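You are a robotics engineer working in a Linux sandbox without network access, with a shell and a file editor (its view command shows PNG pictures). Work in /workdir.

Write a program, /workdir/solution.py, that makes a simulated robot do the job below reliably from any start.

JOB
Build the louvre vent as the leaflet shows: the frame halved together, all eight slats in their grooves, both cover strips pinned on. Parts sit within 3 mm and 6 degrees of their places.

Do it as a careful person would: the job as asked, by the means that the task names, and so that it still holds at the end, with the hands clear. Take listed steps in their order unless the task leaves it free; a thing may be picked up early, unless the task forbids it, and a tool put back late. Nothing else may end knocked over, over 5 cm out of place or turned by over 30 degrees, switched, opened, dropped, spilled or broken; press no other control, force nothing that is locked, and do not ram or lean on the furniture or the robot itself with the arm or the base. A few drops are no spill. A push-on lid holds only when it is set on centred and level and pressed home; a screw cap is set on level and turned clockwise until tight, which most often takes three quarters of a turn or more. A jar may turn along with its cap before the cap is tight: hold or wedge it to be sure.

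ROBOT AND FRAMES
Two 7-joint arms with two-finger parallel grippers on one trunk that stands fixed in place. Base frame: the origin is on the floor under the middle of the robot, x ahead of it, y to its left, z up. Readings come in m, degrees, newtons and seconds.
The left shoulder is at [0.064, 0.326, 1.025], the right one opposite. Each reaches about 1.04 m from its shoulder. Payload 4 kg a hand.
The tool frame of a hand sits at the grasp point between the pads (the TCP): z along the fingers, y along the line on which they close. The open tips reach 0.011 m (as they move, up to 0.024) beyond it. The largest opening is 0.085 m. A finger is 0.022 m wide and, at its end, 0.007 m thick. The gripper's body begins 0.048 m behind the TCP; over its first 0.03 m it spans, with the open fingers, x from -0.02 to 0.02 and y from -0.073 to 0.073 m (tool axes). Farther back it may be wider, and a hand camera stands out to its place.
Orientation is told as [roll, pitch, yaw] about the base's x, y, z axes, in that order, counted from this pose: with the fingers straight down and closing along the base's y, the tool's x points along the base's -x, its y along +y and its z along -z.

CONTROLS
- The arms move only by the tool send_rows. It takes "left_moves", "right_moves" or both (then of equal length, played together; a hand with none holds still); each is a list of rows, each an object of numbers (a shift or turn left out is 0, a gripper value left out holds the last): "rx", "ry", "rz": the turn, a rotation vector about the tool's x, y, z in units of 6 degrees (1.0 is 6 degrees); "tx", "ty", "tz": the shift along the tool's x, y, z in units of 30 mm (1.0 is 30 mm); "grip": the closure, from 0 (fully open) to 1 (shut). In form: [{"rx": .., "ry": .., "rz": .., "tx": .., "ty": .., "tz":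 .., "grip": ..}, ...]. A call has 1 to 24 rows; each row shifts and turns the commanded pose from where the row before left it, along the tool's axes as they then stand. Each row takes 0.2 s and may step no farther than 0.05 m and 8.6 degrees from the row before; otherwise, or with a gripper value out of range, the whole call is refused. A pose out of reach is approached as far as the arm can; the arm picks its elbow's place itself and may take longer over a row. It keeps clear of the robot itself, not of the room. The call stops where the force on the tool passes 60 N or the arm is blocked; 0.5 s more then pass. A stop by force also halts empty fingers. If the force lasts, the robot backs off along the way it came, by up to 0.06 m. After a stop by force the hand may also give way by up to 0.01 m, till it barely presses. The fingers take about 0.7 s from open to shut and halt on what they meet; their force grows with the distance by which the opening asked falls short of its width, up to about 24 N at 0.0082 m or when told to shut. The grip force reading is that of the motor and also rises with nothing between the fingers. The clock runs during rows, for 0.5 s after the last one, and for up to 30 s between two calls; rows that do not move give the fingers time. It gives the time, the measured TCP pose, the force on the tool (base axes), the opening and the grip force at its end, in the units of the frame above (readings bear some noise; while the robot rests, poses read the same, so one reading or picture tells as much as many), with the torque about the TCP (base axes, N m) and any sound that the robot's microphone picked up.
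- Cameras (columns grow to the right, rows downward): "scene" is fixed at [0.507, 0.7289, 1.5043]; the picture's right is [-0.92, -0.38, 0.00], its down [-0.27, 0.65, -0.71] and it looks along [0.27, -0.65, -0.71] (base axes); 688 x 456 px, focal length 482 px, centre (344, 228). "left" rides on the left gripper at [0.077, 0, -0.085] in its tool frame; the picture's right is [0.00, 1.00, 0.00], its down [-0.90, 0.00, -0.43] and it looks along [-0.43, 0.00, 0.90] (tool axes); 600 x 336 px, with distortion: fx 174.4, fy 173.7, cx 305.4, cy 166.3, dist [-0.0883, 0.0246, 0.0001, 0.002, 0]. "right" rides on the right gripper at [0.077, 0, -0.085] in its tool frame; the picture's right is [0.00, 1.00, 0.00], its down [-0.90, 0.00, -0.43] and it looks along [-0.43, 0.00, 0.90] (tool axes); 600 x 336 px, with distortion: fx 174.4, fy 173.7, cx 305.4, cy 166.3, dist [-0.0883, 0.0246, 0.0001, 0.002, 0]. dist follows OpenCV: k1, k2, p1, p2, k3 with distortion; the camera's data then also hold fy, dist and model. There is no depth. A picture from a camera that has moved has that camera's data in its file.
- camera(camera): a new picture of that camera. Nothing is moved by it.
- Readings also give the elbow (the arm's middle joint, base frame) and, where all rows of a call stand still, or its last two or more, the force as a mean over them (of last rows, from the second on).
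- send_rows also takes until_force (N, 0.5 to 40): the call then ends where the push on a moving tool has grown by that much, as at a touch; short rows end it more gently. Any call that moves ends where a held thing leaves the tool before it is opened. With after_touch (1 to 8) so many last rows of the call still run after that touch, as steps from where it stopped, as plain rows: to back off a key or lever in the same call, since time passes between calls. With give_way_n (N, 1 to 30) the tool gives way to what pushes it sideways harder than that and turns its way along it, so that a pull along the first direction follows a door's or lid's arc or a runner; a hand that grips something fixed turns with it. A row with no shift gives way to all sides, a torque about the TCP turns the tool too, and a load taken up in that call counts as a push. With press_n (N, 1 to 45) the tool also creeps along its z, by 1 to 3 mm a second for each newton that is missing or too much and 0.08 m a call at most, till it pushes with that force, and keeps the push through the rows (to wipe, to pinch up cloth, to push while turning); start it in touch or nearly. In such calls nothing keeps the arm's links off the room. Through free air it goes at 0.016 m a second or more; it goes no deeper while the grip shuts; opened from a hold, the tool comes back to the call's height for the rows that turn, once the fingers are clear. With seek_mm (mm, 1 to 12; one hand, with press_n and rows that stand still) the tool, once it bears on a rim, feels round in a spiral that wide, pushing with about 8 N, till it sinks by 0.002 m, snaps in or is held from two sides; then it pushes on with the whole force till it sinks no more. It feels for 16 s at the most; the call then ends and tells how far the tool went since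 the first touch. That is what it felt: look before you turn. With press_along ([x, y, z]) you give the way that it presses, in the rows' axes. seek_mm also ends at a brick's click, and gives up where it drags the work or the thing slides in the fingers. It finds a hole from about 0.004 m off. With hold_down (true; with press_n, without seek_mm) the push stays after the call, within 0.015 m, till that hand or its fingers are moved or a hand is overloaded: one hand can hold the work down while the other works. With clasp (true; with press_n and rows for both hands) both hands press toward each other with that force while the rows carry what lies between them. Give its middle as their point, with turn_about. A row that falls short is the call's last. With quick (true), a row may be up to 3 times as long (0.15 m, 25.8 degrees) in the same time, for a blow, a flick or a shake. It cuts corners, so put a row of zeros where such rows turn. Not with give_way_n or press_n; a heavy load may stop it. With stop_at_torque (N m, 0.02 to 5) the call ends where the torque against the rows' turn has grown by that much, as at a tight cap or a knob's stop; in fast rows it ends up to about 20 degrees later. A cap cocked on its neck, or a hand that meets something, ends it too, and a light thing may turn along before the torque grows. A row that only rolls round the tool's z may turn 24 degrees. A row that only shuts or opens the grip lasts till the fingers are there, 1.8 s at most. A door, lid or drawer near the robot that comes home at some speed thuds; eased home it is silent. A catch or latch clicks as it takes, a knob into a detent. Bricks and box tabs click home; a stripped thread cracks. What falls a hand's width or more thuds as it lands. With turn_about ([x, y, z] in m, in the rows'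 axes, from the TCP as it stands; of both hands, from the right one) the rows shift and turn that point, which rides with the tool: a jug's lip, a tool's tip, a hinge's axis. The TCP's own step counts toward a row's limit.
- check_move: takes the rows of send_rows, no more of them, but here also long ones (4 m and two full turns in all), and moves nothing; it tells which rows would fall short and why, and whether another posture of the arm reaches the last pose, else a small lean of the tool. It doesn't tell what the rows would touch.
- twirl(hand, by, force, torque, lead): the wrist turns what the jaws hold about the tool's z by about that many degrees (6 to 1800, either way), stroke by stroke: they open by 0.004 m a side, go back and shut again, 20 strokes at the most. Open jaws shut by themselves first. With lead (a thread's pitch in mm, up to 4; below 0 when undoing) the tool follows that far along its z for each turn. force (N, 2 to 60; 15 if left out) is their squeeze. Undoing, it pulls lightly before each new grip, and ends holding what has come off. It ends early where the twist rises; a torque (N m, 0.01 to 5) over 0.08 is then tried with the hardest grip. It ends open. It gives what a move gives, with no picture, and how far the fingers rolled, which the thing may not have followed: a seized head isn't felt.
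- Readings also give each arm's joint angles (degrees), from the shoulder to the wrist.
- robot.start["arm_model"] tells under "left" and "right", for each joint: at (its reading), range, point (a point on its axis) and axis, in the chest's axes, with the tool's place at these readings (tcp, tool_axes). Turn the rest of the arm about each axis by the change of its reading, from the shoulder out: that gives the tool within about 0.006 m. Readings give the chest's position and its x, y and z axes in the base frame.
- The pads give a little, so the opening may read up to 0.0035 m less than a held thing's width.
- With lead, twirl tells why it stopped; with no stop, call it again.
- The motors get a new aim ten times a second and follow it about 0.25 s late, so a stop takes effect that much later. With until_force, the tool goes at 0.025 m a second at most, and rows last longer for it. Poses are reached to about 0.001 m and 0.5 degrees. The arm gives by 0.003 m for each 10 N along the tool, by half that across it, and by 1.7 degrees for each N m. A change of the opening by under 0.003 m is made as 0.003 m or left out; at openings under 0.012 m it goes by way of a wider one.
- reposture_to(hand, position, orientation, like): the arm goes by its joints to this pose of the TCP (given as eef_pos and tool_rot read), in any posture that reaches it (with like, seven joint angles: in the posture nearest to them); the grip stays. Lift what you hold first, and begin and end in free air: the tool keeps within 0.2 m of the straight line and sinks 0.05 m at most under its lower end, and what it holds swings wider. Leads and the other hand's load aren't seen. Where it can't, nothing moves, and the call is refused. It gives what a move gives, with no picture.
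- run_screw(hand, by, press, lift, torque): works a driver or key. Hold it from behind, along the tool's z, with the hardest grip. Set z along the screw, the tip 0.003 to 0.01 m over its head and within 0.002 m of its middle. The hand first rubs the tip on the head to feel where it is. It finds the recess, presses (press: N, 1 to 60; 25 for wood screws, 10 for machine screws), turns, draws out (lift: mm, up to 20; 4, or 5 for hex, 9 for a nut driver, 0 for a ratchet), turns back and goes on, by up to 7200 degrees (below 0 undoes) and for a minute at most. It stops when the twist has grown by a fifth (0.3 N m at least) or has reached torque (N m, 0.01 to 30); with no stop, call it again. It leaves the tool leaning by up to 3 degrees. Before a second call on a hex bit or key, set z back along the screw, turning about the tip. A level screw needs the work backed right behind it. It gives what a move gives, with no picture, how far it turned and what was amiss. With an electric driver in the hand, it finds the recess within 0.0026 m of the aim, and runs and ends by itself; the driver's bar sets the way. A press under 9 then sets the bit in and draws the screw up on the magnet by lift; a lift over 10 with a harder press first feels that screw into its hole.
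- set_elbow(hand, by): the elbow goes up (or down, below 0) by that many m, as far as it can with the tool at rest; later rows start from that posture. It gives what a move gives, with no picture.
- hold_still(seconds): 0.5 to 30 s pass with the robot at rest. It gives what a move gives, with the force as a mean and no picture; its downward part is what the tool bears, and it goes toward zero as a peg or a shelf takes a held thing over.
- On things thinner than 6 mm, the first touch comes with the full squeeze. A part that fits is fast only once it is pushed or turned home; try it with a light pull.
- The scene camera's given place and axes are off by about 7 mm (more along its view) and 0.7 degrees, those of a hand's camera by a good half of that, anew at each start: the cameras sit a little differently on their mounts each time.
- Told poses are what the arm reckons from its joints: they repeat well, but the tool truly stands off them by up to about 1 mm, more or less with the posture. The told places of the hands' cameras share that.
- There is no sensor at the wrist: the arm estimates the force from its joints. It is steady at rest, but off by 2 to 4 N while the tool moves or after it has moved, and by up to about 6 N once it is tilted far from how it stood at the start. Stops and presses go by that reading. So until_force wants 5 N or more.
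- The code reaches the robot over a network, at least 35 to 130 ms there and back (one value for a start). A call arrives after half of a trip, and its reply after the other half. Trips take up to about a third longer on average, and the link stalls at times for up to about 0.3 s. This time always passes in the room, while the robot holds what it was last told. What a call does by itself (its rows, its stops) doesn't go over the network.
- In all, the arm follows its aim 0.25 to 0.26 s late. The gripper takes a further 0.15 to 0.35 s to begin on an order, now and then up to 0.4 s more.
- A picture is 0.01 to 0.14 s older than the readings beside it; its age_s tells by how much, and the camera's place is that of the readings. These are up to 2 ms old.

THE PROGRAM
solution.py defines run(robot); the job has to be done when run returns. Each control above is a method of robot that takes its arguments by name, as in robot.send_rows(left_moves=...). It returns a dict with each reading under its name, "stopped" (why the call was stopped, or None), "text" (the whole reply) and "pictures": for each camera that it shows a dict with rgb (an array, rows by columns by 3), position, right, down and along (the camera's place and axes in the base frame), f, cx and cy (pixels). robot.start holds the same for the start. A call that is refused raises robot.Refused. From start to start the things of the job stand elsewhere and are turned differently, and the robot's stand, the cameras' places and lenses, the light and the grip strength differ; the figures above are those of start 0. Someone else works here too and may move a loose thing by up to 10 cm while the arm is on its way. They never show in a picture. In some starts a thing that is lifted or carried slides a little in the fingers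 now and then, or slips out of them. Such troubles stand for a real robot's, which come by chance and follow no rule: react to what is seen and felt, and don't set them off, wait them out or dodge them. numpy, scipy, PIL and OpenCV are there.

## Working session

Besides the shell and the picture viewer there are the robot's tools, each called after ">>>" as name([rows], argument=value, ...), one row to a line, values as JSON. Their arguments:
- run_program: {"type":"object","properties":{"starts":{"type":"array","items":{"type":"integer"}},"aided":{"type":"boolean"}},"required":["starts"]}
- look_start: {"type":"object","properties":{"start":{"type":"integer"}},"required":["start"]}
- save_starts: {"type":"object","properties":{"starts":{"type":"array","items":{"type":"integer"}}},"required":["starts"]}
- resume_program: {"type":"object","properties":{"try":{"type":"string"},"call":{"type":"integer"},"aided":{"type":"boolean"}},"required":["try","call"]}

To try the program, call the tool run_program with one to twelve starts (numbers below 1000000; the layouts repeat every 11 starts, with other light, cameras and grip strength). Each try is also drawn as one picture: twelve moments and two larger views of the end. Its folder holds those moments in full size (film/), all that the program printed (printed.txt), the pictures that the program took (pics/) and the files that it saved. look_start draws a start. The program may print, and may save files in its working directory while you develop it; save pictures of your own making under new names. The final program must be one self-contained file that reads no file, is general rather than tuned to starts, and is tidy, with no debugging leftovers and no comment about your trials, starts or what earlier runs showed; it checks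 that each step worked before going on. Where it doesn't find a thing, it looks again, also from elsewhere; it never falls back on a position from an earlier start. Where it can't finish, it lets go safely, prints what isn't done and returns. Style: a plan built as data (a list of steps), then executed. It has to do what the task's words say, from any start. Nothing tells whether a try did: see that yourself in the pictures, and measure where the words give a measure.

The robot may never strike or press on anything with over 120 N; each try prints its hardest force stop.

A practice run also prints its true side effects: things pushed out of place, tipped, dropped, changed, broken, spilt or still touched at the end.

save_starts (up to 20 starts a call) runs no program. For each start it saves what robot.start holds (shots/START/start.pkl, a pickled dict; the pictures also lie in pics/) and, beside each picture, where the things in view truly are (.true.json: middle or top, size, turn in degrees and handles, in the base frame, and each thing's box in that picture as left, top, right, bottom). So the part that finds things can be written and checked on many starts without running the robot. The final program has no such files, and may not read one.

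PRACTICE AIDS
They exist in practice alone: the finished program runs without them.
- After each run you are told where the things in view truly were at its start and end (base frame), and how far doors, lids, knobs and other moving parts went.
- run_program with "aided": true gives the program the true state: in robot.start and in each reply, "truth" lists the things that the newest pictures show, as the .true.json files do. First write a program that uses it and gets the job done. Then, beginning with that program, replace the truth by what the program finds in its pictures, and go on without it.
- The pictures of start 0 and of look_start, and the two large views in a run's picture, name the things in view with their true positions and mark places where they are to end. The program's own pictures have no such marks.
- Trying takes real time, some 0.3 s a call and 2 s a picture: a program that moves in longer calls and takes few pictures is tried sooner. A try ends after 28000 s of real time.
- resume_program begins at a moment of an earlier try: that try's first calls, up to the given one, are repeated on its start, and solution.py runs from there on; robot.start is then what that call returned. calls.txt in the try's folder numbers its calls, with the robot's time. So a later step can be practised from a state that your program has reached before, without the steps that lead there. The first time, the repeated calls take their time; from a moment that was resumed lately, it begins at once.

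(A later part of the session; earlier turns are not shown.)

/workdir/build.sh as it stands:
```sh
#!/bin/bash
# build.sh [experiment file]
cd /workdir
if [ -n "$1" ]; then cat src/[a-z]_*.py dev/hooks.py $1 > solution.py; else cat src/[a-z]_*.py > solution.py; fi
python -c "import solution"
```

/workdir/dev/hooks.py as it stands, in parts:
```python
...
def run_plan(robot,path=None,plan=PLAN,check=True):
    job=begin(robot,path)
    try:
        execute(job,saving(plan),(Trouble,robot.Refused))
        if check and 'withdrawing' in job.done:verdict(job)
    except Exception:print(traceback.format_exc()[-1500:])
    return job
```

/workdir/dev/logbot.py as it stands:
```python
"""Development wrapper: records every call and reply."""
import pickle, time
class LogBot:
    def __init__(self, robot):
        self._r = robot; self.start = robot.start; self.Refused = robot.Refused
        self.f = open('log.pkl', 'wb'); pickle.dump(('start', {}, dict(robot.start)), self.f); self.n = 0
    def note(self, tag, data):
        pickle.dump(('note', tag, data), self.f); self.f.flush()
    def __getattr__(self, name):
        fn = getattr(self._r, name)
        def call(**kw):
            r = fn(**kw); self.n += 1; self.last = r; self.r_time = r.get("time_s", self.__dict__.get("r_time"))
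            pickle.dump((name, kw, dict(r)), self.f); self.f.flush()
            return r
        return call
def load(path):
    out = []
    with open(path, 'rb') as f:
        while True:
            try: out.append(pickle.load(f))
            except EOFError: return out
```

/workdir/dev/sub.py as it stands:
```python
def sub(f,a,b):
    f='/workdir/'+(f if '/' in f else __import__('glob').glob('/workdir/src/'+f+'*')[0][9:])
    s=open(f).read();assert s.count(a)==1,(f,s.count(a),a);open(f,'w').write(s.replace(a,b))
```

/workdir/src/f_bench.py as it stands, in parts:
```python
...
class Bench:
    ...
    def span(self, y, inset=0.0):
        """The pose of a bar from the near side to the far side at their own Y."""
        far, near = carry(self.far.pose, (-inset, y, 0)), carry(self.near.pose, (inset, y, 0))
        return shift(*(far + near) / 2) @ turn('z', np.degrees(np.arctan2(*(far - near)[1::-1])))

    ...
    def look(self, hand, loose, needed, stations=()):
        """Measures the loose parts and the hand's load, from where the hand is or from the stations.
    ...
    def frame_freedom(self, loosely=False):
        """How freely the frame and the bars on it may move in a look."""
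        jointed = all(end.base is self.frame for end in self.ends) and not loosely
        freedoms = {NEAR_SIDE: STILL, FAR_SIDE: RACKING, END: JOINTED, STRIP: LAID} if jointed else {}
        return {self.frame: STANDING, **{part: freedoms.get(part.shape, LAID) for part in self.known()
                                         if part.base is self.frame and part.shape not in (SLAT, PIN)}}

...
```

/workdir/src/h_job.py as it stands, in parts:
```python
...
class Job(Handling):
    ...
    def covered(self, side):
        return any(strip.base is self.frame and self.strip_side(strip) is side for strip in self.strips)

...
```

```bash
cd /workdir && cat dev/hooks.py dev/full.py dev/sub.py fits.py; ls runs | tail -8; grep -v "  move" runs/021_start3/dev.txt | tail -60
```

```text
# ================================================================ development hooks
import sys, pickle, os, time, traceback, builtins
sys.path.insert(0,'/workdir/dev')
from logbot import LogBot
np.set_printoptions(precision=2,suppress=True,linewidth=200)
BOT=[None];JOB=[None];QUIET=[False]
SHAPES=dict(FAR_SIDE=FAR_SIDE,NEAR_SIDE=NEAR_SIDE,END=END,STRIP=STRIP,SLAT=SLAT,PIN=PIN,BLOCK=BLOCK,RACK=RACK,FRAME=FRAME)
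def N():return BOT[0].n if BOT[0] else 0
def log(*a):
    if QUIET[0]:return
    with open('dev.txt','a') as f:builtins.print(f'[{N()}]',*a,file=f)
def print(*a):
    builtins.print(f'[{N()}]',*a);log('PRINT',*a)
def bright(view,scale=1.5):
    im=(255*(view.lens['rgb']/255.)**.75).astype(np.uint8)[...,::-1];return cv2.resize(im,None,fx=scale,fy=scale,interpolation=cv2.INTER_CUBIC)
def dot(im,u,c,scale,r=9):cv2.circle(im,tuple(((u+.5)*scale*8-4).astype(int)),r,c,-1,cv2.LINE_AA,3)
def draw(view,parts,loose,scale=1.5,reach=2):
    im=bright(view,scale)
    c,_=cv2.findContours(cv2.resize(view.free,None,fx=scale,fy=scale,interpolation=0),cv2.RETR_LIST,cv2.CHAIN_APPROX_NONE);cv2.drawContours(im,c,-1,(255,128,0),1)
    for p in [p for p in loose if len(shown_edges(view,p))]:
        m=Match(view,p,parts,reach)
        if not len(m.edges):continue
        e,P,_=m.misfit()
        for u,w,ee in zip(view.project(P),m.weight,e):dot(im,u,(0,255,0) if w>.3 and abs(ee)<1 else (0,0,255),scale)
    return im[::-1,::-1].copy()
def overlay(v,shape,pose):
    im=bright(v,1);r=shape.skin;r=r[np.cross(r[:,3:6],r[:,6:9]).any(1)]
    for u in v.project(carry(inv(v.camera)@v.warp@pose,r[:,:3])):dot(im,u,(255,0,0),1,3 if shape is PIN else 8)
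    return im[::-1,::-1]
KEY={FAR_SIDE:'far',NEAR_SIDE:'near',END:'vent end',STRIP:'strip',SLAT:'slat',PIN:'pin'}
def true_error(shape,pose,T=None):
    T=T or (getattr(BOT[0],'last',{}) or {}).get('truth') or []
    c=(pose@shape.axes)[:3,3];E=[(np.array(t['centre'])*1000-c,t) for t in T if KEY.get(shape,'?') in t['name']]
    if not E:return ''
    e,t=min(E,key=lambda e:norm(e[0]));return f"TRUE {(e@pose[:3,:3]).round(1)}"+(f" BIG at {t['centre']} yaw {t['yaw']} tilt {t.get('tilt')}" if norm(e)>2.5 else '')
_fit=fit
def fit(views,loose,parts,*a,**k):
    before={p:p.pose for p in loose};tally=_fit(views,loose,parts,*a,**k)
    if QUIET[0]:return tally
    if len(views)<3:cv2.imwrite(f'fit{N():04d}.jpg',np.vstack([draw(v,parts,loose) for v in views]))
    v=views[-1];log('fit',v.hand.name,len(views),'warp',untwist(inv(v.camera)@v.warp@v.camera),a[:1])
    if len(views)>2:return tally
    for p in loose:
        held=p is v.hand.load
        log('      ',p.name,'HELD' if held else '',untwist(inv(before[p])@p.pose),tally[p].astype(int).tolist(),'' if confirmed(tally[p]) or p.shape is FRAME else 'missed',true_error(p.shape,inv(v.warp)@p.pose if held else p.pose))
    return tally
_search=search
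def search(views,shape,known,table,spots,rng,upright=False):
    t=time.time();pose,share=_search(views,shape,known,table,spots,rng,upright)
    if QUIET[0]:return pose,share
    T=[t for v in views for t in getattr(v,'truth',None) or []]
    log('SEARCH',len(views),len(spots),'share %.2f'%share,(pose@shape.axes)[:3,3],'tilt %.0f'%tilt(pose),'%.0fs'%(time.time()-t),true_error(shape,pose,T))
    ims=[overlay(v,shape,pose) for v in views[-6:]];ims+=[ims[0]*0]*(len(ims)%2)
    cv2.imwrite(f'search{N():04d}_{int(t)%1000}.jpg',np.vstack([np.hstack(ims[i:i+2]) for i in range(0,len(ims),2)]));return pose,share
def traced(cls,name,show=lambda r:r):
    f=getattr(cls,name)
    def g(self,*a,**k):
        t=time.time();r=f(self,*a,**k);log(name.upper(),show(r),*(['%.0fs'%(time.time()-t)] if time.time()-t>5 else []));return r
    setattr(cls,name,g)
traced(Job,'note_grip',lambda r:'%.1f'%r);traced(Job,'press',lambda r:'%.1f'%r);traced(Job,'side_errors');traced(Job,'stands_ready');traced(Job,'sink',lambda r:r[:2,3])
traced(Hand,'feel',lambda r:'%.1f'%r);traced(Hand,'can_follow');traced(Job,'seated')
traced(Job,'choose_pinch',lambda r:(r[0].name,round(r[1].merit,1),r[1].width,r[1].opening,untwist(r[1].approach@DOWN),untwist(r[1].hold@DOWN)))
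traced(Job,'choose_route',lambda r:r and [l.pose[:3,3].round() for l in r])
_view=Hand.view
def _v(self):
    v=_view(self);v.truth=BOT[0].last.get('truth');return v
Hand.view=_v
_move=Hand.move
def _logged(self,*goals,**kw):
    s=_move(self,*goals,**kw)
    log('  move',self.name,self.pose[:3,3].round(1),'err',(self.pose-self.warp@goals[-1])[:3,3],'F',self.force,'w %.1f'%self.width,'st %d'%self.stretch(self.pose),s or '')
    return s
Hand.move=_logged
class Saver(pickle.Pickler):
    def persistent_id(s,o):
        if isinstance(o,Shape):return next(k for k,v in SHAPES.items() if v is o)
        if o is BOT[0]:return 'BOT'
        if isinstance(o,type) and o.__name__ in('Job','Hand','Part'):return o.__name__
class Loader(pickle.Unpickler):
    def persistent_load(s,k):return BOT[0] if k=='BOT' else globals()[k]
def save(job,tag=''):
    with open(f'state{N():04d}.pkl','wb') as f:Saver(f).dump(job)
    log('====',tag)
def begin(robot,path=None):
    BOT[0]=LogBot(robot)
    if not path:JOB[0]=Job(BOT[0]);return JOB[0]
    JOB[0]=Loader(open(path,'rb')).load();BOT[0].n=int(path[-8:-4]);return JOB[0]
def saving(plan):
    def wrap(name,f):
        def g(job,*a):
            log('---- begin',name);f(job,*a);job.done.add(name);save(job,name)
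        return g
    return [(name,wrap(name,f),*a) for name,f,*a in plan]
def verdict(job):
    """Compares the truth of the last pictures with the leaflet."""
    T={}
    for y in(-60,60):
        job.view_from(job.right,job.span(y)@shift(z=130)@stance(-90,-20))
        for t in BOT[0].last.get('truth') or []:T[t['name'],tuple(t['centre'])]=t
    T=list(T.values());job.park(job.right)
    if not T:return
    F=job.near.pose@shift(80);want=[(FAR_SIDE,F@shift(80)),(NEAR_SIDE,F@shift(-80))]+[(END,F@shift(y=y)) for y in(-140,140)]+[(SLAT,F@shift(y=y)@SEAT) for y in SLAT_ROW]+[(STRIP,F@shift(x,0,44)) for x in(-80,80)]+[(PIN,F@shift(x,y,30)) for x in(-80,80) for y in(-140,140)]
    out=[]
    for sh,p in want:
        c=(p@sh.axes)[:3,3];d=[norm(np.array(t['centre'])*1000-c) for t in T if KEY[sh] in t['name']];out.append('%.1f'%min(d) if d and min(d)<25 else '?')
    print('VERDICT',' '.join(out))
def run_plan(robot,path=None,plan=PLAN,check=True):
    job=begin(robot,path)
    try:
        execute(job,saving(plan),(Trouble,robot.Refused))
        if check and 'withdrawing' in job.done:verdict(job)
    except Exception:print(traceback.format_exc()[-1500:])
    return job
def run(robot):run_plan(robot)
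def sub(f,a,b):
    f='/workdir/'+(f if '/' in f else __import__('glob').glob('/workdir/src/'+f+'*')[0][9:])
    s=open(f).read();assert s.count(a)==1,(f,s.count(a),a);open(f,'w').write(s.replace(a,b))
import sys,glob,cv2,numpy as np
run=sorted(glob.glob(f'/workdir/runs/{sys.argv[1]}*'))[-1]
ims=[];N=sys.argv[2:];cols=1 if len(N)==1 else 2 if len(N)<=4 else 3
for n in N:
    im=cv2.imread(f'{run}/fit{int(n):04d}.jpg')
    if cols==3:im=cv2.resize(im,(600,336),interpolation=cv2.INTER_AREA)
    cv2.putText(im,n,(5,20),0,.7,(0,255,255),2);ims.append(im)
while len(ims)%cols:ims.append(ims[0]*0)
cv2.imwrite('/workdir/v/a.png',np.vstack([np.hstack(ims[i:i+cols]) for i in range(0,len(ims),cols)]))
017_start4
017_start5
017_start6
018_start4
019_start4
020_start3
021_start3
rep
[191]        far side  [-0.19 -1.92  0.    0.   -0.    0.43] [[186, 186], [83, 84]]  TRUE [0.4 0.6 0.1]
[191]        near side  [-0.15  0.07 -0.   -0.   -0.    0.61] [[184, 184], [79, 84]]  TRUE [-0.3 -0.1  0.1]
[191]        end 1  [-1.39 -1.16  0.    0.   -0.   -0.48] [[70, 82], [20, 22]]  TRUE [-0.1  0.7  0.1]
[191]        end 2  [-0.23 -0.97 -0.    0.   -0.    0.1 ] [[0, 0], [0, 0]] missed TRUE [1.2 0.1 0.1]
[191] fit right 2 warp [ 0.09 -0.05 -0.36  0.01  0.03  0.  ] ((14, 10, 6, 4, 2.5, 2),)
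[191]        frame  [-0.52 -1.02  0.    0.   -0.    0.1 ] [[0, 0], [0, 0]]  
[191]        far side  [-0.21 -1.93  0.    0.   -0.    0.44] [[186, 186], [83, 84]]  TRUE [0.4 0.6 0.1]
[191]        near side  [-0.17  0.05 -0.   -0.   -0.    0.6 ] [[184, 184], [79, 84]]  TRUE [-0.3 -0.1  0.1]
[191]        end 1  [-1.41 -1.2   0.    0.   -0.   -0.48] [[70, 82], [20, 22]]  TRUE [-0.   0.7  0.1]
[191]        end 2  [-0.26 -1.02 -0.    0.   -0.    0.1 ] [[0, 0], [0, 0]] missed TRUE [1.3 0.2 0.1]
[191] PRINT squaring the frame: the end 2 is not where it was
[202] fit left 5 warp [-0. -0. -0.  0. -0. -0.] ()
[202] SEARCH 5 80000 share 0.55 [652.04  42.65 761.87] tilt 0 6s 
[202] ---- begin squaring the frame
[207] fit right 2 warp [-0.17  0.19  0.01  0.01 -0.04 -0.01] ((6, 4, 2.5, 2),)
[207]        frame  [ 0.17 -1.32  0.    0.    0.    0.29] [[0, 0], [0, 0]]  
[207]        far side  [ 0.57 -1.95  0.   -0.    0.    0.62] [[184, 184], [83, 84]]  TRUE [-0.1  0.3  0.1]
[207]        near side  [ 0.46 -0.65  0.    0.    0.    0.78] [[183, 183], [78, 84]]  TRUE [-0.6 -0.3  0.1]
[207]        end 1  [-1.16 -1.51  0.    0.    0.   -0.29] [[71, 82], [21, 22]]  TRUE [-0.5  0.3  0.1]
[207]        end 2  [ 0.89 -1.32  0.    0.    0.    0.29] [[0, 0], [0, 0]] missed TRUE [ 0.8 -0.2  0.1]
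[207] fit right 2 warp [-0.18  0.18  0.01  0.02 -0.04 -0.01] ((14, 10, 6, 4, 2.5, 2),)
[207]        frame  [ 0.18 -1.39  0.    0.    0.    0.29] [[0, 0], [0, 0]]  
[207]        far side  [ 0.58 -1.97  0.   -0.    0.    0.62] [[184, 184], [82, 84]]  TRUE [-0.1  0.3  0.1]
[207]        near side  [ 0.46 -0.67  0.    0.    0.    0.78] [[183, 183], [78, 84]]  TRUE [-0.6 -0.3  0.1]
[207]        end 1  [-1.17 -1.53  0.    0.    0.   -0.29] [[71, 82], [21, 22]]  TRUE [-0.5  0.4  0.1]
[207]        end 2  [ 0.92 -1.38  0.    0.    0.    0.29] [[0, 0], [0, 0]] missed TRUE [ 0.8 -0.1  0.1]
[207] PRINT squaring the frame: the end 2 is not where it was
[218] fit left 5 warp [ 0.  0.  0. -0.  0. -0.] ()
[218] SEARCH 5 80000 share 0.49 [651.84  42.09 761.87] tilt 0 6s 
[218] ---- begin squaring the frame
[223] fit right 2 warp [ 0.06  0.36 -0.34 -0.06  0.02  0.02] ((6, 4, 2.5, 2),)
[223]        frame  [-0.14 -0.74  0.    0.    0.    0.28] [[0, 0], [0, 0]]  
[223]        far side  [ 0.2  -1.42  0.    0.    0.    0.59] [[186, 186], [83, 84]]  TRUE [0.4 0.3 0.1]
[223]        near side  [ 0.25 -0.    0.   -0.    0.    0.77] [[184, 184], [78, 84]]  TRUE [-0.3 -0.4  0.1]
[223]        end 1  [-1.54 -0.89  0.    0.    0.   -0.29] [[68, 82], [22, 22]]  TRUE [0.  0.3 0.1]
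[223]        end 2  [ 0.56 -0.74  0.    0.    0.    0.28] [[0, 0], [0, 0]] missed TRUE [ 1.3 -0.2  0.1]
[223] fit right 2 warp [ 0.07  0.35 -0.33 -0.06  0.02  0.02] ((14, 10, 6, 4, 2.5, 2),)
[223]        frame  [-0.14 -0.77  0.    0.    0.    0.29] [[0, 0], [0, 0]]  
[223]        far side  [ 0.21 -1.42  0.    0.    0.    0.59] [[186, 186], [83, 84]]  TRUE [0.4 0.3 0.1]
[223]        near side  [ 0.25 -0.01  0.   -0.    0.    0.77] [[184, 184], [78, 84]]  TRUE [-0.3 -0.4  0.1]
[223]        end 1  [-1.56 -0.89  0.    0.    0.   -0.29] [[68, 82], [22, 22]]  TRUE [0.  0.3 0.1]
[223]        end 2  [ 0.57 -0.77  0.    0.    0.    0.29] [[0, 0], [0, 0]] missed TRUE [ 1.3 -0.2  0.1]
[223] PRINT squaring the frame: the end 2 is not where it was
[234] fit left 5 warp [-0.03  0.08 -0.08 -0.03 -0.02 -0.01] ()
[234] SEARCH 5 80000 share 0.54 [652.08  41.7  761.87] tilt 0 6s 
[234] ---- begin squaring the frame
[239] fit right 2 warp [-0.    0.16 -0.22  0.03 -0.    0.02] ((6, 4, 2.5, 2),)
[239]        frame  [-0.14 -0.67  0.    0.    0.    0.61] [[0, 0], [0, 0]]  
[239]        far side  [ 0.18 -0.76  0.    0.    0.    0.94] [[187, 187], [83, 84]]  TRUE [0.1 0.5 0.1]
[239]        near side  [ 0.17 -0.34  0.    0.    0.    1.09] [[184, 184], [78, 84]]  TRUE [-0.5 -0.1  0.1]
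[239]        end 1  [-2.24 -0.98  0.    0.    0.    0.06] [[70, 82], [19, 22]]  TRUE [-0.3  0.8  0.1]
[239]        end 2  [ 1.35 -0.66 -0.    0.    0.    0.61] [[0, 0], [0, 0]] missed TRUE [1.  0.1 0.1]
[239] fit right 2 warp [-0.    0.15 -0.22  0.03 -0.    0.02] ((14, 10, 6, 4, 2.5, 2),)
[239]        frame  [-0.14 -0.7   0.    0.    0.    0.62] [[0, 0], [0, 0]]  
[239]        far side  [ 0.17 -0.76  0.    0.    0.    0.94] [[187, 187], [83, 84]]  TRUE [0.1 0.5 0.1]
[239]        near side  [ 0.16 -0.35  0.    0.    0.    1.09] [[184, 184], [78, 84]]  TRUE [-0.5 -0.1  0.1]
[239]        end 1  [-2.24 -0.99  0.    0.    0.    0.06] [[70, 82], [19, 22]]  TRUE [-0.3  0.8  0.1]
[239]        end 2  [ 1.37 -0.69 -0.    0.    0.    0.62] [[0, 0], [0, 0]] missed TRUE [1.  0.1 0.1]
[239] PRINT squaring the frame: the end 2 is not where it was
[241] PRINT Not done: squaring the frame, slat 1, slat 2, slat 3, slat 4, slat 5, slat 6, slat 7, slat 8, checking the slats, squaring the louvre, cover strip 1, cover strip 2, pin 1, pin 2, pin 3, pin 4, last check, withdrawing
```

View /workdir/runs/021_start3/fit0127.jpg

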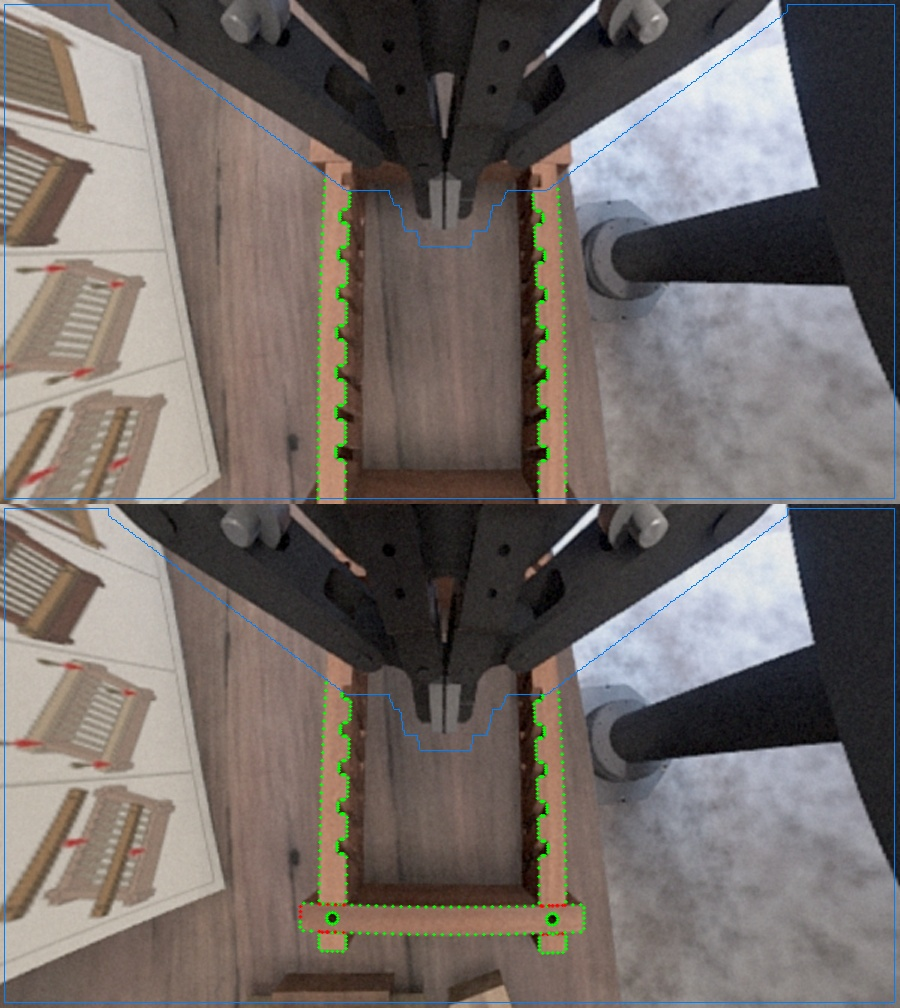

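```bash
cd /workdir && grep -v "  move" runs/021_start3/dev.txt | head -120 | cut -c1-170
```

```text
[0] ---- begin survey
[21] fit left 9 warp [-0.05  0.33 -0.25 -0.02  0.04 -0.08] ((12, 9, 6, 4, 2.5, 2),)
[29] FEEL 7.7
[30] fit left 9 warp [ 0.35  0.29 -0.17  0.   -0.04 -0.07] ((5, 3, 2, 2),)
[30] ==== survey
[30] ---- begin far side
[32] fit right 1 warp [ 0.02  0.01 -0.19 -0.02  0.   -0.  ] ((6, 4, 2.5, 2),)
[32]        far side  [ 0.14 -0.27  0.   -0.   -0.    0.05] [[115, 115], [53, 53]]  TRUE [0.1 0.1 0.1]
[38] fit right 1 warp [ 0. -0. -0. -0. -0.  0.] ((6, 4, 2.5, 2),)
[38]        far side HELD [ 0.43 -0.63  0.16 -0.04  0.32 -0.1 ] [[60, 60], [26, 26]]  TRUE [-0.9  0.5 -1.3]
[38] NOTE_GRIP 0.8
[43] fit right 1 warp [-0.    0.01 -0.7  -0.03 -0.01 -0.  ] ((6, 4, 2.5, 2),)
[43]        far side  [-0.61  0.29  0.   -0.    0.   -0.09] [[113, 113], [53, 53]]  TRUE [0.4 0.8 0.1]
[43] ==== far side
[43] ---- begin near side
[45] fit right 1 warp [ 0.    0.02 -0.7  -0.01  0.   -0.  ] ((6, 4, 2.5, 2),)
[45]        near side  [ 0.19 -0.46  0.   -0.   -0.    0.06] [[113, 113], [52, 52]]  TRUE [ 0.3 -0.1  0.1]
[51] fit right 1 warp [-0.   -0.   -0.5  -0.06  0.14  0.  ] ((6, 4, 2.5, 2),)
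[51]        far side  [-0.14  0.63  0.   -0.   -0.    0.09] [[99, 99], [42, 42]]  TRUE [0.5 0.2 0.1]
[51]        near side HELD [ 0.25  0.33 -0.84  0.44  0.17 -0.21] [[54, 56], [21, 22]]  TRUE [0.3 0.2 1.1]
[51] NOTE_GRIP 2.1
[56] fit right 1 warp [ 0.01  0.03 -0.84 -0.06  0.03 -0.  ] ((6, 4, 2.5, 2),)
[56]        near side  [ 0.48  0.02  0.    0.   -0.    0.24] [[105, 105], [52, 52]]  TRUE [0.3 0.5 0.1]
[56]        far side  [ 0.05 -0.04  0.   -0.   -0.   -0.07] [[103, 103], [47, 49]]  TRUE [0.4 0.2 0.1]
[56] ==== near side
[56] ---- begin end 1
[60] fit right 2 warp [ 0.03 -0.05 -0.44  0.   -0.01  0.02] ((6, 4, 2.5, 2),)
[60]        frame  [ 0.19 -0.14  0.    0.    0.   -0.06] [[0, 0], [0, 0]]  
[60]        far side  [ 0.28 -0.27  0.   -0.   -0.    0.01] [[187, 187], [83, 84]]  TRUE [0.2 0.5 0.1]
[60]        near side  [ 0.12 -0.01  0.    0.    0.   -0.1 ] [[184, 184], [84, 84]]  TRUE [0.2 0.5 0.1]
[60] SIDE_ERRORS [ 0.79 -0.49]
[62] fit right 1 warp [-0.    0.14 -0.1  -0.02 -0.    0.  ] ((6, 4, 2.5, 2),)
[62]        end 1  [-0.12 -0.13  0.    0.   -0.   -0.09] [[72, 82], [17, 22]]  TRUE [-0.4  0.1  0.1]
[67] fit right 1 warp [ 0.14  0.19 -0.17  0.08 -0.03 -0.03] ((6, 4, 2.5, 2),)
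[67]        frame  [-0.    0.01  0.   -0.    0.   -0.  ] [[0, 0], [0, 0]]  
[67]        far side  [-0.02  0.   -0.    0.    0.   -0.01] [[87, 93], [36, 57]]  TRUE [0.2 0.5 0.1]
[67]        near side  [ 0.02  0.02  0.   -0.    0.    0.  ] [[74, 74], [34, 35]]  TRUE [0.1 0.5 0.1]
[67]        end 1 HELD [ 0.62 -0.04 -0.2  -0.17 -0.11 -0.19] [[17, 31], [37, 53]] missed TRUE [-0.4  0.4  0.4]
[67] NOTE_GRIP 0.8
[71] fit right 1 warp [ 0.  0.  0.  0. -0. -0.] ((6, 4, 2.5, 2),)
[71]        end 1 HELD [-0.27  0.    0.29  0.02 -0.03 -0.08] [[16, 31], [45, 53]] missed TRUE [-0.8  0.  -1. ]
[71] NOTE_GRIP 0.4
[81] PRESS -0.1
[81] ==== end 1
[81] ---- begin end 2
[85] fit right 2 warp [ 0.05 -0.02 -0.33 -0.01  0.01 -0.  ] ((6, 4, 2.5, 2),)
[85]        frame  [ 0.48  0.49  0.   -0.   -0.   -0.13] [[0, 0], [0, 0]]  
[85]        far side  [ 0.74  0.74  0.   -0.   -0.    0.08] [[187, 187], [84, 84]]  TRUE [ 0.4 -0.2  0.1]
[85]        near side  [-0.15  0.07  0.   -0.    0.   -0.58] [[184, 184], [79, 84]]  TRUE [0.3 0.4 0.1]
[85]        end 1  [ 1.23  0.71  0.   -0.   -0.    0.04] [[70, 82], [20, 22]]  TRUE [-0.   0.1  0.1]
[85] SIDE_ERRORS [1.44 0.87]
[85] PRINT end 2: the sides do not stand square to each other
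[85] ---- begin near side
[87] fit right 1 warp [ 0.01  0.01 -0.36 -0.05  0.01 -0.  ] ((6, 4, 2.5, 2),)
[87]        near side  [ 0.32  0.05  0.   -0.   -0.    0.1 ] [[112, 112], [47, 52]]  TRUE [-0.   0.3  0.1]
[93] fit right 1 warp [-0.01  0.02 -0.57 -0.03  0.16  0.01] ((6, 4, 2.5, 2),)
[93]        far side  [-0.34 -0.56  0.   -0.   -0.    0.1 ] [[96, 96], [39, 42]]  TRUE [0.8 0.4 0.1]
[93]        near side HELD [ 0.28  0.94 -1.21  0.92  0.21  0.08] [[54, 55], [21, 21]]  TRUE [ 0.1 -0.2  1.8]
[93] NOTE_GRIP 4.0
[98] fit right 1 warp [ 0.01  0.01 -0.41 -0.09  0.05 -0.  ] ((6, 4, 2.5, 2),)
[98]        near side  [-0.1  -0.76  0.   -0.   -0.   -0.13] [[105, 105], [45, 47]]  TRUE [-0.1  0.2  0.1]
[98]        far side  [ 0.41  0.82  0.   -0.   -0.   -0.12] [[102, 102], [44, 44]]  TRUE [ 0.4 -0.4  0.1]
[98] ==== near side
[98] ---- begin end 2
[102] fit right 2 warp [-0.06 -0.02 -0.59  0.01  0.02  0.02] ((6, 4, 2.5, 2),)
[102]        frame  [-0.03 -0.37  0.    0.   -0.    0.05] [[0, 0], [0, 0]]  
[102]        far side  [-0.12 -0.26  0.    0.   -0.    0.02] [[185, 185], [83, 84]]  TRUE [ 0.5 -0.2  0.1]
[102]        near side  [-0.04 -0.15 -0.   -0.   -0.   -0.02] [[184, 184], [79, 84]]  TRUE [-0.   0.4  0.1]
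[102]        end 1  [-0.06 -0.74  0.    0.   -0.    0.24] [[70, 82], [20, 22]]  TRUE [ 0.1 -0.1  0.1]
[102] SIDE_ERRORS [0.76 1.73]
[104] fit right 1 warp [ 0.01  0.11 -0.08 -0.02  0.    0.  ] ((6, 4, 2.5, 2),)
[104]        end 2  [-0.08  0.36  0.   -0.   -0.   -0.1 ] [[69, 82], [22, 22]]  TRUE [ 0.3 -0.1  0.1]
[109] fit right 1 warp [ 0.58  0.21 -0.23  0.06  0.09  0.07] ((6, 4, 2.5, 2),)
[109]        frame  [-0.    0.04  0.   -0.    0.   -0.01] [[0, 0], [0, 0]]  
[109]        far side  [-0.01 -0.02 -0.    0.    0.   -0.01] [[90, 92], [35, 51]]  TRUE [ 0.5 -0.2  0.1]
[109]        near side  [-0.01  0.12  0.   -0.    0.    0.  ] [[78, 78], [38, 41]]  TRUE [-0.   0.3  0.1]
[109]        end 1  [ 0.02  0.04  0.   -0.    0.   -0.  ] [[26, 42], [6, 11]]  TRUE [ 0.1 -0.2  0.1]
[109]        end 2 HELD [ 0.2   0.35 -0.07 -0.14 -0.19 -0.02] [[25, 32], [33, 53]]  TRUE [-0.2  0.6  0.2]
[109] NOTE_GRIP 0.7
[113] fit right 1 warp [-0.  0. -0. -0.  0.  0.] ((6, 4, 2.5, 2),)
[113]        end 2 HELD [-0.7   0.46  0.03  0.    0.31  0.3 ] [[19, 32], [38, 52]] missed TRUE [-0.4 -1.  -0.6]
[113] NOTE_GRIP 1.0
[123] PRESS -0.1
[123] ==== end 2
[123] ---- begin squaring the frame
[127] fit right 2 warp [-0.    0.04 -0.32 -0.01 -0.03 -0.02] ((6, 4, 2.5, 2),)
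[127]        frame  [ 0.86  0.42  0.   -0.    0.    0.06] [[0, 0], [0, 0]]  
[127]        far side  [ 1.22 -0.48 -0.   -0.    0.    0.39] [[187, 187], [82, 84]]  TRUE [0.3 0.4 0.1]
[127]        near side  [ 1.21  1.58  0.   -0.    0.    0.55] [[183, 183], [76, 84]]  TRUE [-0.3 -0.2  0.1]
[127]        end 1  [ 0.09  0.21  0.   -0.    0.   -0.51] [[70, 82], [19, 22]]  TRUE [-0.1  0.6  0.1]
[127]        end 2  [ 1.    0.43  0.   -0.    0.    0.06] [[0, 0], [0, 0]] missed TRUE [1.2 0.  0.1]
[127] fit right 2 warp [-0.01  0.04 -0.32 -0.01 -0.04 -0.02] ((14, 10, 6, 4, 2.5, 2),)
[127]        frame  [ 0.91  0.44  0.   -0.    0.    0.06] [[0, 0], [0, 0]]  
[127]        far side  [ 1.23 -0.47  0.   -0.    0.    0.39] [[187, 187], [82, 84]]  TRUE [0.3 0.4 0.1]
[127]        near side  [ 1.23  1.59  0.   -0.    0.    0.55] [[183, 183], [76, 84]]  TRUE [-0.4 -0.2  0.1]
[127]        end 1  [ 0.1   0.22  0.   -0.    0.   -0.51] [[70, 82], [19, 22]]  TRUE [-0.1  0.6  0.1]
[127]        end 2  [ 1.05  0.45  0.   -0.    0.    0.06] [[0, 0], [0, 0]] missed TRUE [1.1 0.  0.1]
[127] PRINT squaring the frame: the end 2 is not where it was
[138] fit left 5 warp [ 0.03  0.08 -0.04 -0.02 -0.   -0.02] ()
[138] SEARCH 5 80000 share 0.45 [652.17  42.1  761.87] tilt 0 6s 
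[138] ---- begin squaring the frame
[143] fit right 2 warp [-0.06 -0.08 -0.36  0.   -0.02 -0.01] ((6, 4, 2.5, 2),)
[143]        frame  [-0.26 -1.11  0.    0.    0.    0.23] [[0, 0], [0, 0]]  
[143]        far side  [ 0.03 -1.81  0.    0.    0.    0.55] [[186, 186], [84, 84]]  TRUE [0.2 0.5 0.1]
[143]        near side  [ 0.07 -0.32  0.    0.    0.    0.74] [[184, 184], [79, 84]]  TRUE [-0.4 -0.   0.1]
[143]        end 1  [-1.45 -1.33  0.    0.    0.   -0.34] [[69, 82], [19, 22]]  TRUE [-0.2  0.7  0.1]
[143]        end 2  [ 0.32 -1.11 -0.    0.    0.    0.23] [[0, 0], [0, 0]] missed TRUE [1.  0.1 0.1]
[143] fit right 2 warp [-0.06 -0.09 -0.36  0.01 -0.02 -0.  ] ((14, 10, 6, 4, 2.5, 2),)
[143]        frame  [-0.28 -1.16  0.    0.    0.    0.24] [[0, 0], [0, 0]]  
[143]        far side  [ 0.02 -1.83  0.   -0.    0.    0.56] [[186, 186], [84, 84]]  TRUE [0.2 0.6 0.1]
[143]        near side  [ 0.06 -0.34  0.    0.    0.    0.74] [[184, 184], [79, 84]]  TRUE [-0.4  0.   0.1]
[143]        end 1  [-1.46 -1.35  0.    0.    0.   -0.34] [[69, 82], [19, 22]]  TRUE [-0.2  0.7  0.1]
[143]        end 2  [ 0.31 -1.17 -0.    0.    0.    0.24] [[0, 0], [0, 0]] missed TRUE [1.  0.2 0.1]
[143] PRINT squaring the frame: the end 2 is not where it was
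[154] fit left 5 warp [ 0.09  0.19 -0.05 -0.04  0.01 -0.05] ()
[154] SEARCH 5 80000 share 0.34 [652.1   42.03 761.87] tilt 0 6s 
[154] ---- begin squaring the frame
[159] fit right 2 warp [-0.06  0.09 -0.2   0.02 -0.01 -0.  ] ((6, 4, 2.5, 2),)
[159]        frame  [-0.18 -0.88  0.    0.    0.    0.27] [[0, 0], [0, 0]]  
[159]        far side  [ 0.09 -1.5   0.    0.    0.    0.58] [[185, 185], [84, 84]]  TRUE [0.2 0.4 0.1]
```

```bash
cd /workdir && python - <<'E'
import sys;sys.path.insert(0,'dev')
from sub import sub
sub('h_','''for y in (-80, 0)]
        bars = self.frame_freedom(loosely=True)
        shown = [part for part in bars if part is not self.frame and not self.covered(part)]
        return self.look(self.right, {**bars, **dict(loose)}, [*shown, *needed], stations)
''','''for y in (-150, 0)]
        bars = self.frame_freedom(loosely=True)
        shown = [part for part in bars if part is not self.frame and not self.covered(part)]
        tally = self.look(self.right, {**bars, **dict(loose)}, [*shown, *needed], stations)
        self.frame.pose = self.span(0)
        return tally
''')
E
cat > dev/res.py <<'E'
def run(robot):run_plan(robot,'/workdir/runs/021_start3/state0123.pkl')
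E
./build.sh dev/res.py; ls runs/021_start3/*.pkl
```

```text
runs/021_start3/log.pkl
runs/021_start3/state0030.pkl
runs/021_start3/state0043.pkl
runs/021_start3/state0056.pkl
runs/021_start3/state0081.pkl
runs/021_start3/state0098.pkl
runs/021_start3/state0123.pkl
```

>>> resume_program(try="021_start3", call=123, aided=true)

```text
start 3: the program ran to its end; ended at 384 s after 179 calls; force stops 0; side effects: none; picture: runs/022_start3/film.png
truly, at the start (base frame, m): far vent side middle [0.775, 0.002, 0.762], turned -91.0 degrees; near vent side middle [0.631, -0.016, 0.762], turned -90.0 degrees; vent end middle [0.732, -0.232, 0.762], turned -86.0 degrees; cover strip middle [0.811, -0.351, 0.746], turned 1.0 degrees; vent end middle [0.739, -0.277, 0.762], turned -89.0 degrees; cover strip middle [0.767, -0.419, 0.746], turned 4.0 degrees; louvre slat middle [0.778, 0.46, 0.769], turned -94.0 degrees; louvre slat middle [0.776, 0.431, 0.769], turned -94.0 degrees; louvre slat middle [0.774, 0.403, 0.769], turned -94.0 degrees; louvre slat middle [0.772, 0.374, 0.769], turned -94.0 degrees; louvre slat middle [0.77, 0.345, 0.769], turned -94.0 degrees; louvre slat middle [0.768, 0.316, 0.769], turned -94.0 degrees; louvre slat middle [0.766, 0.287, 0.769], turned -94.0 degrees; louvre slat middle [0.764, 0.258, 0.769], turned -94.0 degrees; headed pin middle [0.613, 0.386, 0.769], turned -76.0 degrees; headed pin middle [0.623, 0.349, 0.769], turned -76.0 degrees
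truly, at the end (base frame, m): far vent side middle [0.732, 0.033, 0.762], turned -96.0 degrees; near vent side middle [0.572, 0.05, 0.762], turned -96.0 degrees; vent end middle [0.666, 0.181, 0.762], turned -96.0 degrees; cover strip middle [0.811, -0.351, 0.746], turned 1.0 degrees; vent end middle [0.638, -0.098, 0.762], turned -96.0 degrees; cover strip middle [0.767, -0.419, 0.746], turned 4.0 degrees; louvre slat middle [0.778, 0.461, 0.769], turned -94.0 degrees; louvre slat middle [0.776, 0.432, 0.769], turned -94.0 degrees; louvre slat middle [0.774, 0.403, 0.769], turned -94.0 degrees; louvre slat middle [0.772, 0.374, 0.769], turned -94.0 degrees; louvre slat middle [0.77, 0.345, 0.769], turned -94.0 degrees; louvre slat middle [0.768, 0.316, 0.769], turned -94.0 degrees; louvre slat middle [0.766, 0.287, 0.769], turned -94.0 degrees; louvre slat middle [0.667, 0.181, 0.805], turned -96.0 degrees; headed pin middle [0.613, 0.386, 0.769], turned -76.0 degrees; headed pin middle [0.623, 0.349, 0.769], turned -76.0 degrees
[151] squaring the frame: the frame does not come square
[163] slat 1: the slat 1 has slid in the fingers
[181] slat 1: the slat 1 has slid in the fingers
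[199] slat 1: the slat 1 has slid in the fingers
[217] slat 1: the slat 1 has slid in the fingers
[235] slat 1: the slat 1 has slid in the fingers
[253] slat 1: the slat 1 has slid in the fingers
[271] slat 1: the slat 1 has slid in the fingers
[289] slat 1: the slat 1 has slid in the fingers
[302] Not done: slat 1, slat 2, slat 3, slat 4, slat 5, slat 6, slat 7, slat 8, checking the slats, squaring the louvre, cover strip 1, cover strip 2, pin 1, pin 2, pin 3, pin 4, last check, withdrawing
```

```bash
cd /workdir && grep -v "  move" runs/022_start3/dev.txt | head -90 | cut -c1-170; python fits.py 022 161 163 179 181
```

```text
[123] ---- begin squaring the frame
[127] fit right 2 warp [ 0.08  0.03 -0.32 -0.02  0.01 -0.01] ((6, 4, 2.5, 2),)
[127]        frame  [ 1.08  0.28  0.   -0.   -0.    0.12] [[0, 0], [0, 0]]  
[127]        far side  [ 1.01 -0.61  0.   -0.   -0.    0.35] [[175, 175], [88, 93]]  TRUE [0.5 0.6 0.1]
[127]        near side  [ 1.08  1.47  0.   -0.   -0.    0.56] [[173, 173], [82, 93]]  TRUE [-0.2 -0.1  0.1]
[127]        end 1  [-0.02  0.08 -0.   -0.    0.   -0.54] [[70, 82], [21, 22]]  TRUE [0.  0.7 0.1]
[127]        end 2  [ 2.38  0.26  0.   -0.   -0.   -0.07] [[59, 71], [22, 22]]  TRUE [-0.2  0.2  0.1]
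[127] SIDE_ERRORS [ 0.2  -1.75]
[134] fit right 2 warp [-0.01  0.14 -0.38 -0.03 -0.03 -0.02] ((6, 4, 2.5, 2),)
[134]        frame  [ 0.17 -0.08  0.   -0.    0.    0.  ] [[0, 0], [0, 0]]  
[134]        far side  [ 0.23 -1.08  0.   -0.    0.    0.03] [[174, 174], [88, 93]]  TRUE [ 0.3 -0.1  0.1]
[134]        near side  [ 0.14  0.13  0.   -0.    0.   -0.01] [[173, 173], [79, 93]]  TRUE [-0.3 -0.2  0.1]
[134]        end 1  [ 0.02  0.45 -0.   -0.    0.    0.05] [[68, 82], [22, 22]]  TRUE [-0.   0.3  0.1]
[134]        end 2  [ 0.28  0.16  0.   -0.    0.    0.11] [[58, 71], [22, 22]]  TRUE [-0.5  0.   0.1]
[134] SIDE_ERRORS [ 0.28 -1.23]
[141] fit right 2 warp [ 0.03  0.07 -0.48  0.    0.01  0.  ] ((6, 4, 2.5, 2),)
[141]        frame  [-0.08 -0.48  0.   -0.   -0.   -0.04] [[0, 0], [0, 0]]  
[141]        far side  [-0.07 -1.34  0.   -0.   -0.   -0.01] [[174, 174], [88, 93]]  TRUE [ 0.3 -0.   0.1]
[141]        near side  [-0.14 -0.19  0.   -0.   -0.    0.02] [[173, 173], [85, 93]]  TRUE [-0.2 -0.   0.1]
[141]        end 1  [ 0.03 -0.23  0.   -0.   -0.    0.  ] [[71, 82], [21, 22]]  TRUE [-0.   0.5  0.1]
[141]        end 2  [-0.17 -0.19  0.   -0.   -0.    0.04] [[57, 71], [22, 22]]  TRUE [-0.3  0.2  0.1]
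[141] SIDE_ERRORS [ 0.36 -1.15]
[148] fit right 2 warp [-0.07  0.04 -0.28 -0.01 -0.01  0.02] ((6, 4, 2.5, 2),)
[148]        frame  [ 0.1   0.02  0.   -0.    0.   -0.06] [[0, 0], [0, 0]]  
[148]        far side  [ 0.12 -0.84  0.   -0.    0.    0.01] [[175, 175], [87, 93]]  TRUE [ 0.2 -0.3  0.1]
[148]        near side  [ 0.06  0.34  0.   -0.   -0.   -0.01] [[173, 173], [77, 93]]  TRUE [-0.3 -0.4  0.1]
[148]        end 1  [ 0.15  0.3  -0.   -0.   -0.    0.  ] [[70, 82], [20, 22]]  TRUE [-0.2  0.2  0.1]
[148]        end 2  [ 0.06  0.3   0.   -0.    0.   -0.09] [[56, 71], [22, 22]]  TRUE [-0.4 -0.1  0.1]
[148] SIDE_ERRORS [ 0.42 -1.19]
[151] PRINT squaring the frame: the frame does not come square
[151] ---- begin squaring the frame
[155] fit right 2 warp [ 0.    0.08 -0.35 -0.03  0.01  0.01] ((6, 4, 2.5, 2),)
[155]        frame  [-0.18 -0.31  0.   -0.   -0.    0.  ] [[0, 0], [0, 0]]  
[155]        far side  [-0.16 -1.21  0.   -0.   -0.   -0.01] [[175, 175], [86, 93]]  TRUE [ 0.4 -0.3  0.1]
[155]        near side  [-0.13 -0.18  0.   -0.   -0.   -0.02] [[173, 173], [82, 93]]  TRUE [-0.1 -0.2  0.1]
[155]        end 1  [-0.43  0.02 -0.   -0.   -0.    0.04] [[69, 82], [21, 22]]  TRUE [0.2 0.2 0.1]
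[155]        end 2  [-0.05  0.09  0.   -0.   -0.    0.1 ] [[57, 72], [20, 22]]  TRUE [-0.3 -0.1  0.1]
[155] SIDE_ERRORS [ 0.39 -0.99]
[155] ==== squaring the frame
[155] ---- begin slat 1
[158] fit left 1 warp [ 0.01  0.09 -0.07 -0.03  0.   -0.  ] ((6, 4, 2.5, 2),)
[158]        slat 1  [-0.21  0.41  0.   -0.   -0.   -0.  ] [[40, 40], [5, 5]]  TRUE [ 0.7 -0.4  0.6]
[163] fit left 1 warp [ 0.16  0.17 -0.12  0.06 -0.03  0.03] ((6, 4, 2.5, 2),)
[163]        frame  [0.35 0.63 0.   0.   0.   0.05] [[0, 0], [0, 0]]  
[163]        far side  [ 0.35  0.8  -0.    0.    0.    0.05] [[7, 9], [8, 13]]  TRUE [ 0.  -1.1  0.1]
[163]        near side  [ 0.35  0.57  0.   -0.    0.    0.06] [[79, 84], [31, 45]]  TRUE [-0.5 -0.8  0.1]
[163]        end 1  [ 0.34  0.36  0.    0.    0.   -0.15] [[61, 78], [16, 17]]  TRUE [-0.1 -0.2  0.1]
[163]        end 2  [ 0.48  0.63 -0.    0.    0.    0.05] [[0, 0], [0, 0]] missed TRUE [-0.8 -0.8  0.1]
[163]        slat 1 HELD [ 0.    0.31 -0.01  0.13  0.11 -0.38] [[1, 2], [11, 31]] missed TRUE [ 1.3 -0.   0.8]
[163] NOTE_GRIP inf
[163] PRINT slat 1: the slat 1 has slid in the fingers
[164] CAN_FOLLOW True
[164] CHOOSE_ROUTE [array([666., 181., 784.])]
[171] FEEL 49.3 5s
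[174] ---- begin slat 1
[176] fit left 1 warp [ 0.02 -0.    0.02  0.    0.    0.  ] ((6, 4, 2.5, 2),)
[176]        slat 1  [ 0.67  1.23 -0.   -0.    0.   -0.09] [[41, 41], [4, 4]]  TRUE [ 1.1 -0.2  0.1]
[181] fit left 1 warp [ 0.07  0.08 -0.06  0.07 -0.02  0.06] ((6, 4, 2.5, 2),)
[181]        frame  [ 0.   -0.11  0.    0.    0.    0.05] [[0, 0], [0, 0]]  
[181]        far side  [-0.01 -0.16 -0.   -0.    0.    0.05] [[9, 9], [8, 13]]  TRUE [ 0.  -0.9  0.1]
[181]        near side  [-0.   -0.16  0.    0.    0.    0.05] [[78, 83], [37, 45]]  TRUE [-0.5 -0.6  0.1]
[181]        end 1  [-0.05 -0.24  0.    0.    0.   -0.04] [[65, 78], [17, 17]]  TRUE [-0.   0.1  0.1]
[181]        end 2  [ 0.11 -0.11 -0.    0.    0.    0.05] [[0, 0], [0, 0]] missed TRUE [-0.9 -0.7  0.1]
[181]        slat 1 HELD [ 3.56  0.31 -1.31  0.21 -1.17 -0.44] [[4, 4], [11, 31]] missed TRUE [-2.3  0.2  1.4] BIG at [0.66, 0.113, 0.811] yaw -96.0 tilt 36
[181] NOTE_GRIP 4.7
[181] PRINT slat 1: the slat 1 has slid in the fingers
[182] CAN_FOLLOW True
[182] CHOOSE_ROUTE [array([666., 181., 784.])]
[189] FEEL 50.5 6s
[192] ---- begin slat 1
[194] fit left 1 warp [ 0.01 -0.03  0.02  0.01  0.    0.  ] ((6, 4, 2.5, 2),)
[194]        slat 1  [-0.12  0.81 -0.   -0.    0.   -0.3 ] [[40, 41], [5, 5]]  TRUE [ 1.1 -0.6  0.1]
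[199] fit left 1 warp [ 0.08  0.09 -0.07  0.06 -0.03  0.03] ((6, 4, 2.5, 2),)
[199]        frame  [-0.21  0.17  0.    0.    0.   -0.02] [[0, 0], [0, 0]]  
[199]        far side  [-0.21  0.05 -0.   -0.    0.   -0.02] [[9, 9], [9, 13]]  TRUE [ 0.2 -1.   0.1]
[199]        near side  [-0.2   0.21  0.    0.    0.   -0.02] [[82, 83], [35, 45]]  TRUE [-0.3 -0.8  0.1]
[199]        end 1  [-0.13  0.11  0.    0.    0.   -0.05] [[65, 78], [17, 17]]  TRUE [ 0.1 -0.1  0.1]
[199]        end 2  [-0.27  0.13 -0.    0.    0.   -0.04] [[1, 1], [0, 0]] missed TRUE [-0.6 -0.8  0.1]
[199]        slat 1 HELD [-1.11  0.29  0.17 -0.02  0.56 -0.36] [[1, 2], [12, 31]] missed TRUE [ 3.2 -0.4 -0.3] BIG at [0.662, 0.112, 0.811] yaw -96.0 tilt 34
[199] NOTE_GRIP inf
[199] PRINT slat 1: the slat 1 has slid in the fingers
[200] CAN_FOLLOW True
[200] CHOOSE_ROUTE [array([666., 181., 784.])]
[207] FEEL 49.7 6s
[210] ---- begin slat 1
[212] fit left 1 warp [ 0.01 -0.02  0.03  0.02  0.    0.  ] ((6, 4, 2.5, 2),)
[212]        slat 1  [ 0.59  0.45 -0.   -0.    0.   -0.03] [[40, 40], [5, 5]]  TRUE [ 1.5 -0.3  0.1]
[217] fit left 1 warp [ 0.05  0.07 -0.05  0.07 -0.03  0.05] ((6, 4, 2.5, 2),)
[217]        frame  [ 0.17 -0.3   0.    0.    0.    0.02] [[0, 0], [0, 0]]  
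[217]        far side  [ 0.16 -0.21 -0.   -0.    0.    0.02] [[9, 9], [9, 13]]  TRUE [ 0.1 -0.8  0.1][ WARN:0@0.012] global loadsave.cpp:275 findDecoder imread_('/workdir/runs/022_start3/fit0161.jpg'): can't open/read file: check file path/integrity
[ WARN:0@0.017] global loadsave.cpp:275 findDecoder imread_('/workdir/runs/022_start3/fit0179.jpg'): can't open/read file: check file path/integrity
Traceback (most recent call last):
  File "/workdir/fits.py", line 9, in <module>
    cv2.imwrite('/workdir/v/a.png',np.vstack([np.hstack(ims[i:i+cols]) for i in range(0,len(ims),cols)]))
                                              ~~~~~~~~~^^^^^^^^^^^^^^^
ValueError: all the input arrays must have same number of dimensions, but the array at index 0 has 1 dimension(s) and the array at index 1 has 3 dimension(s)
```

View /workdir/v/a.png

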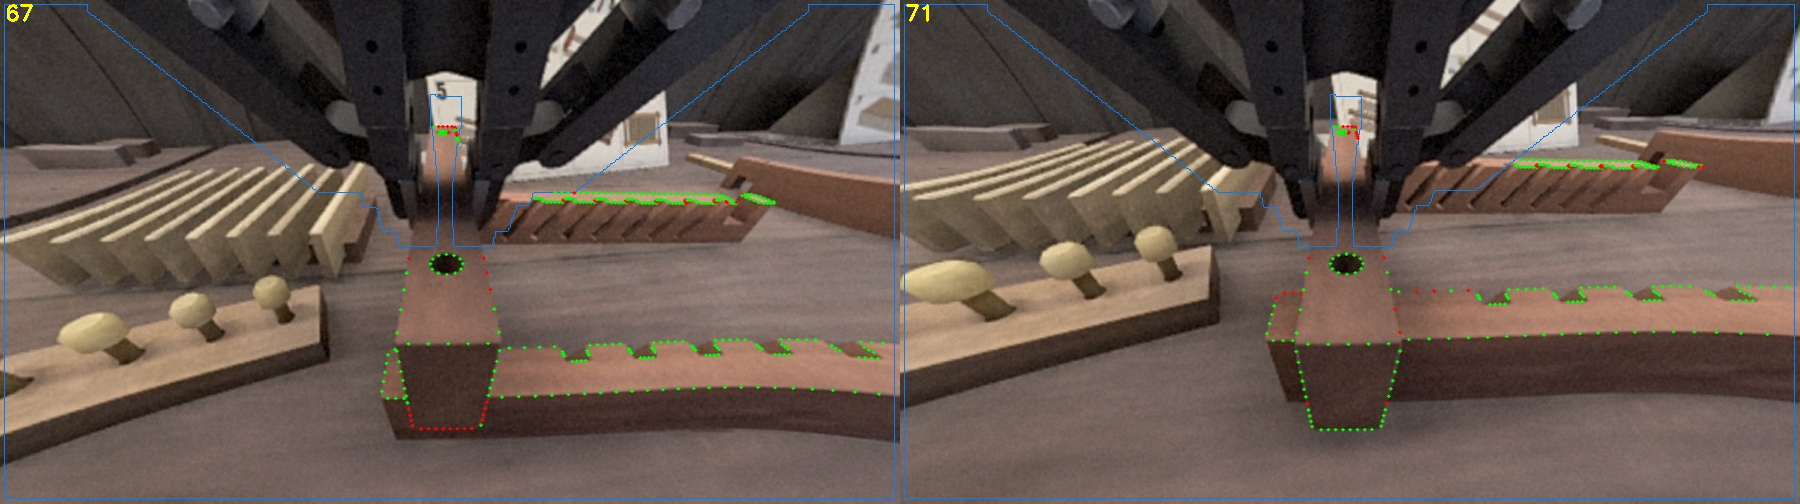

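```bash
cd /workdir && python fits.py 022 158 163 176 181
```

```text
(no output)
```

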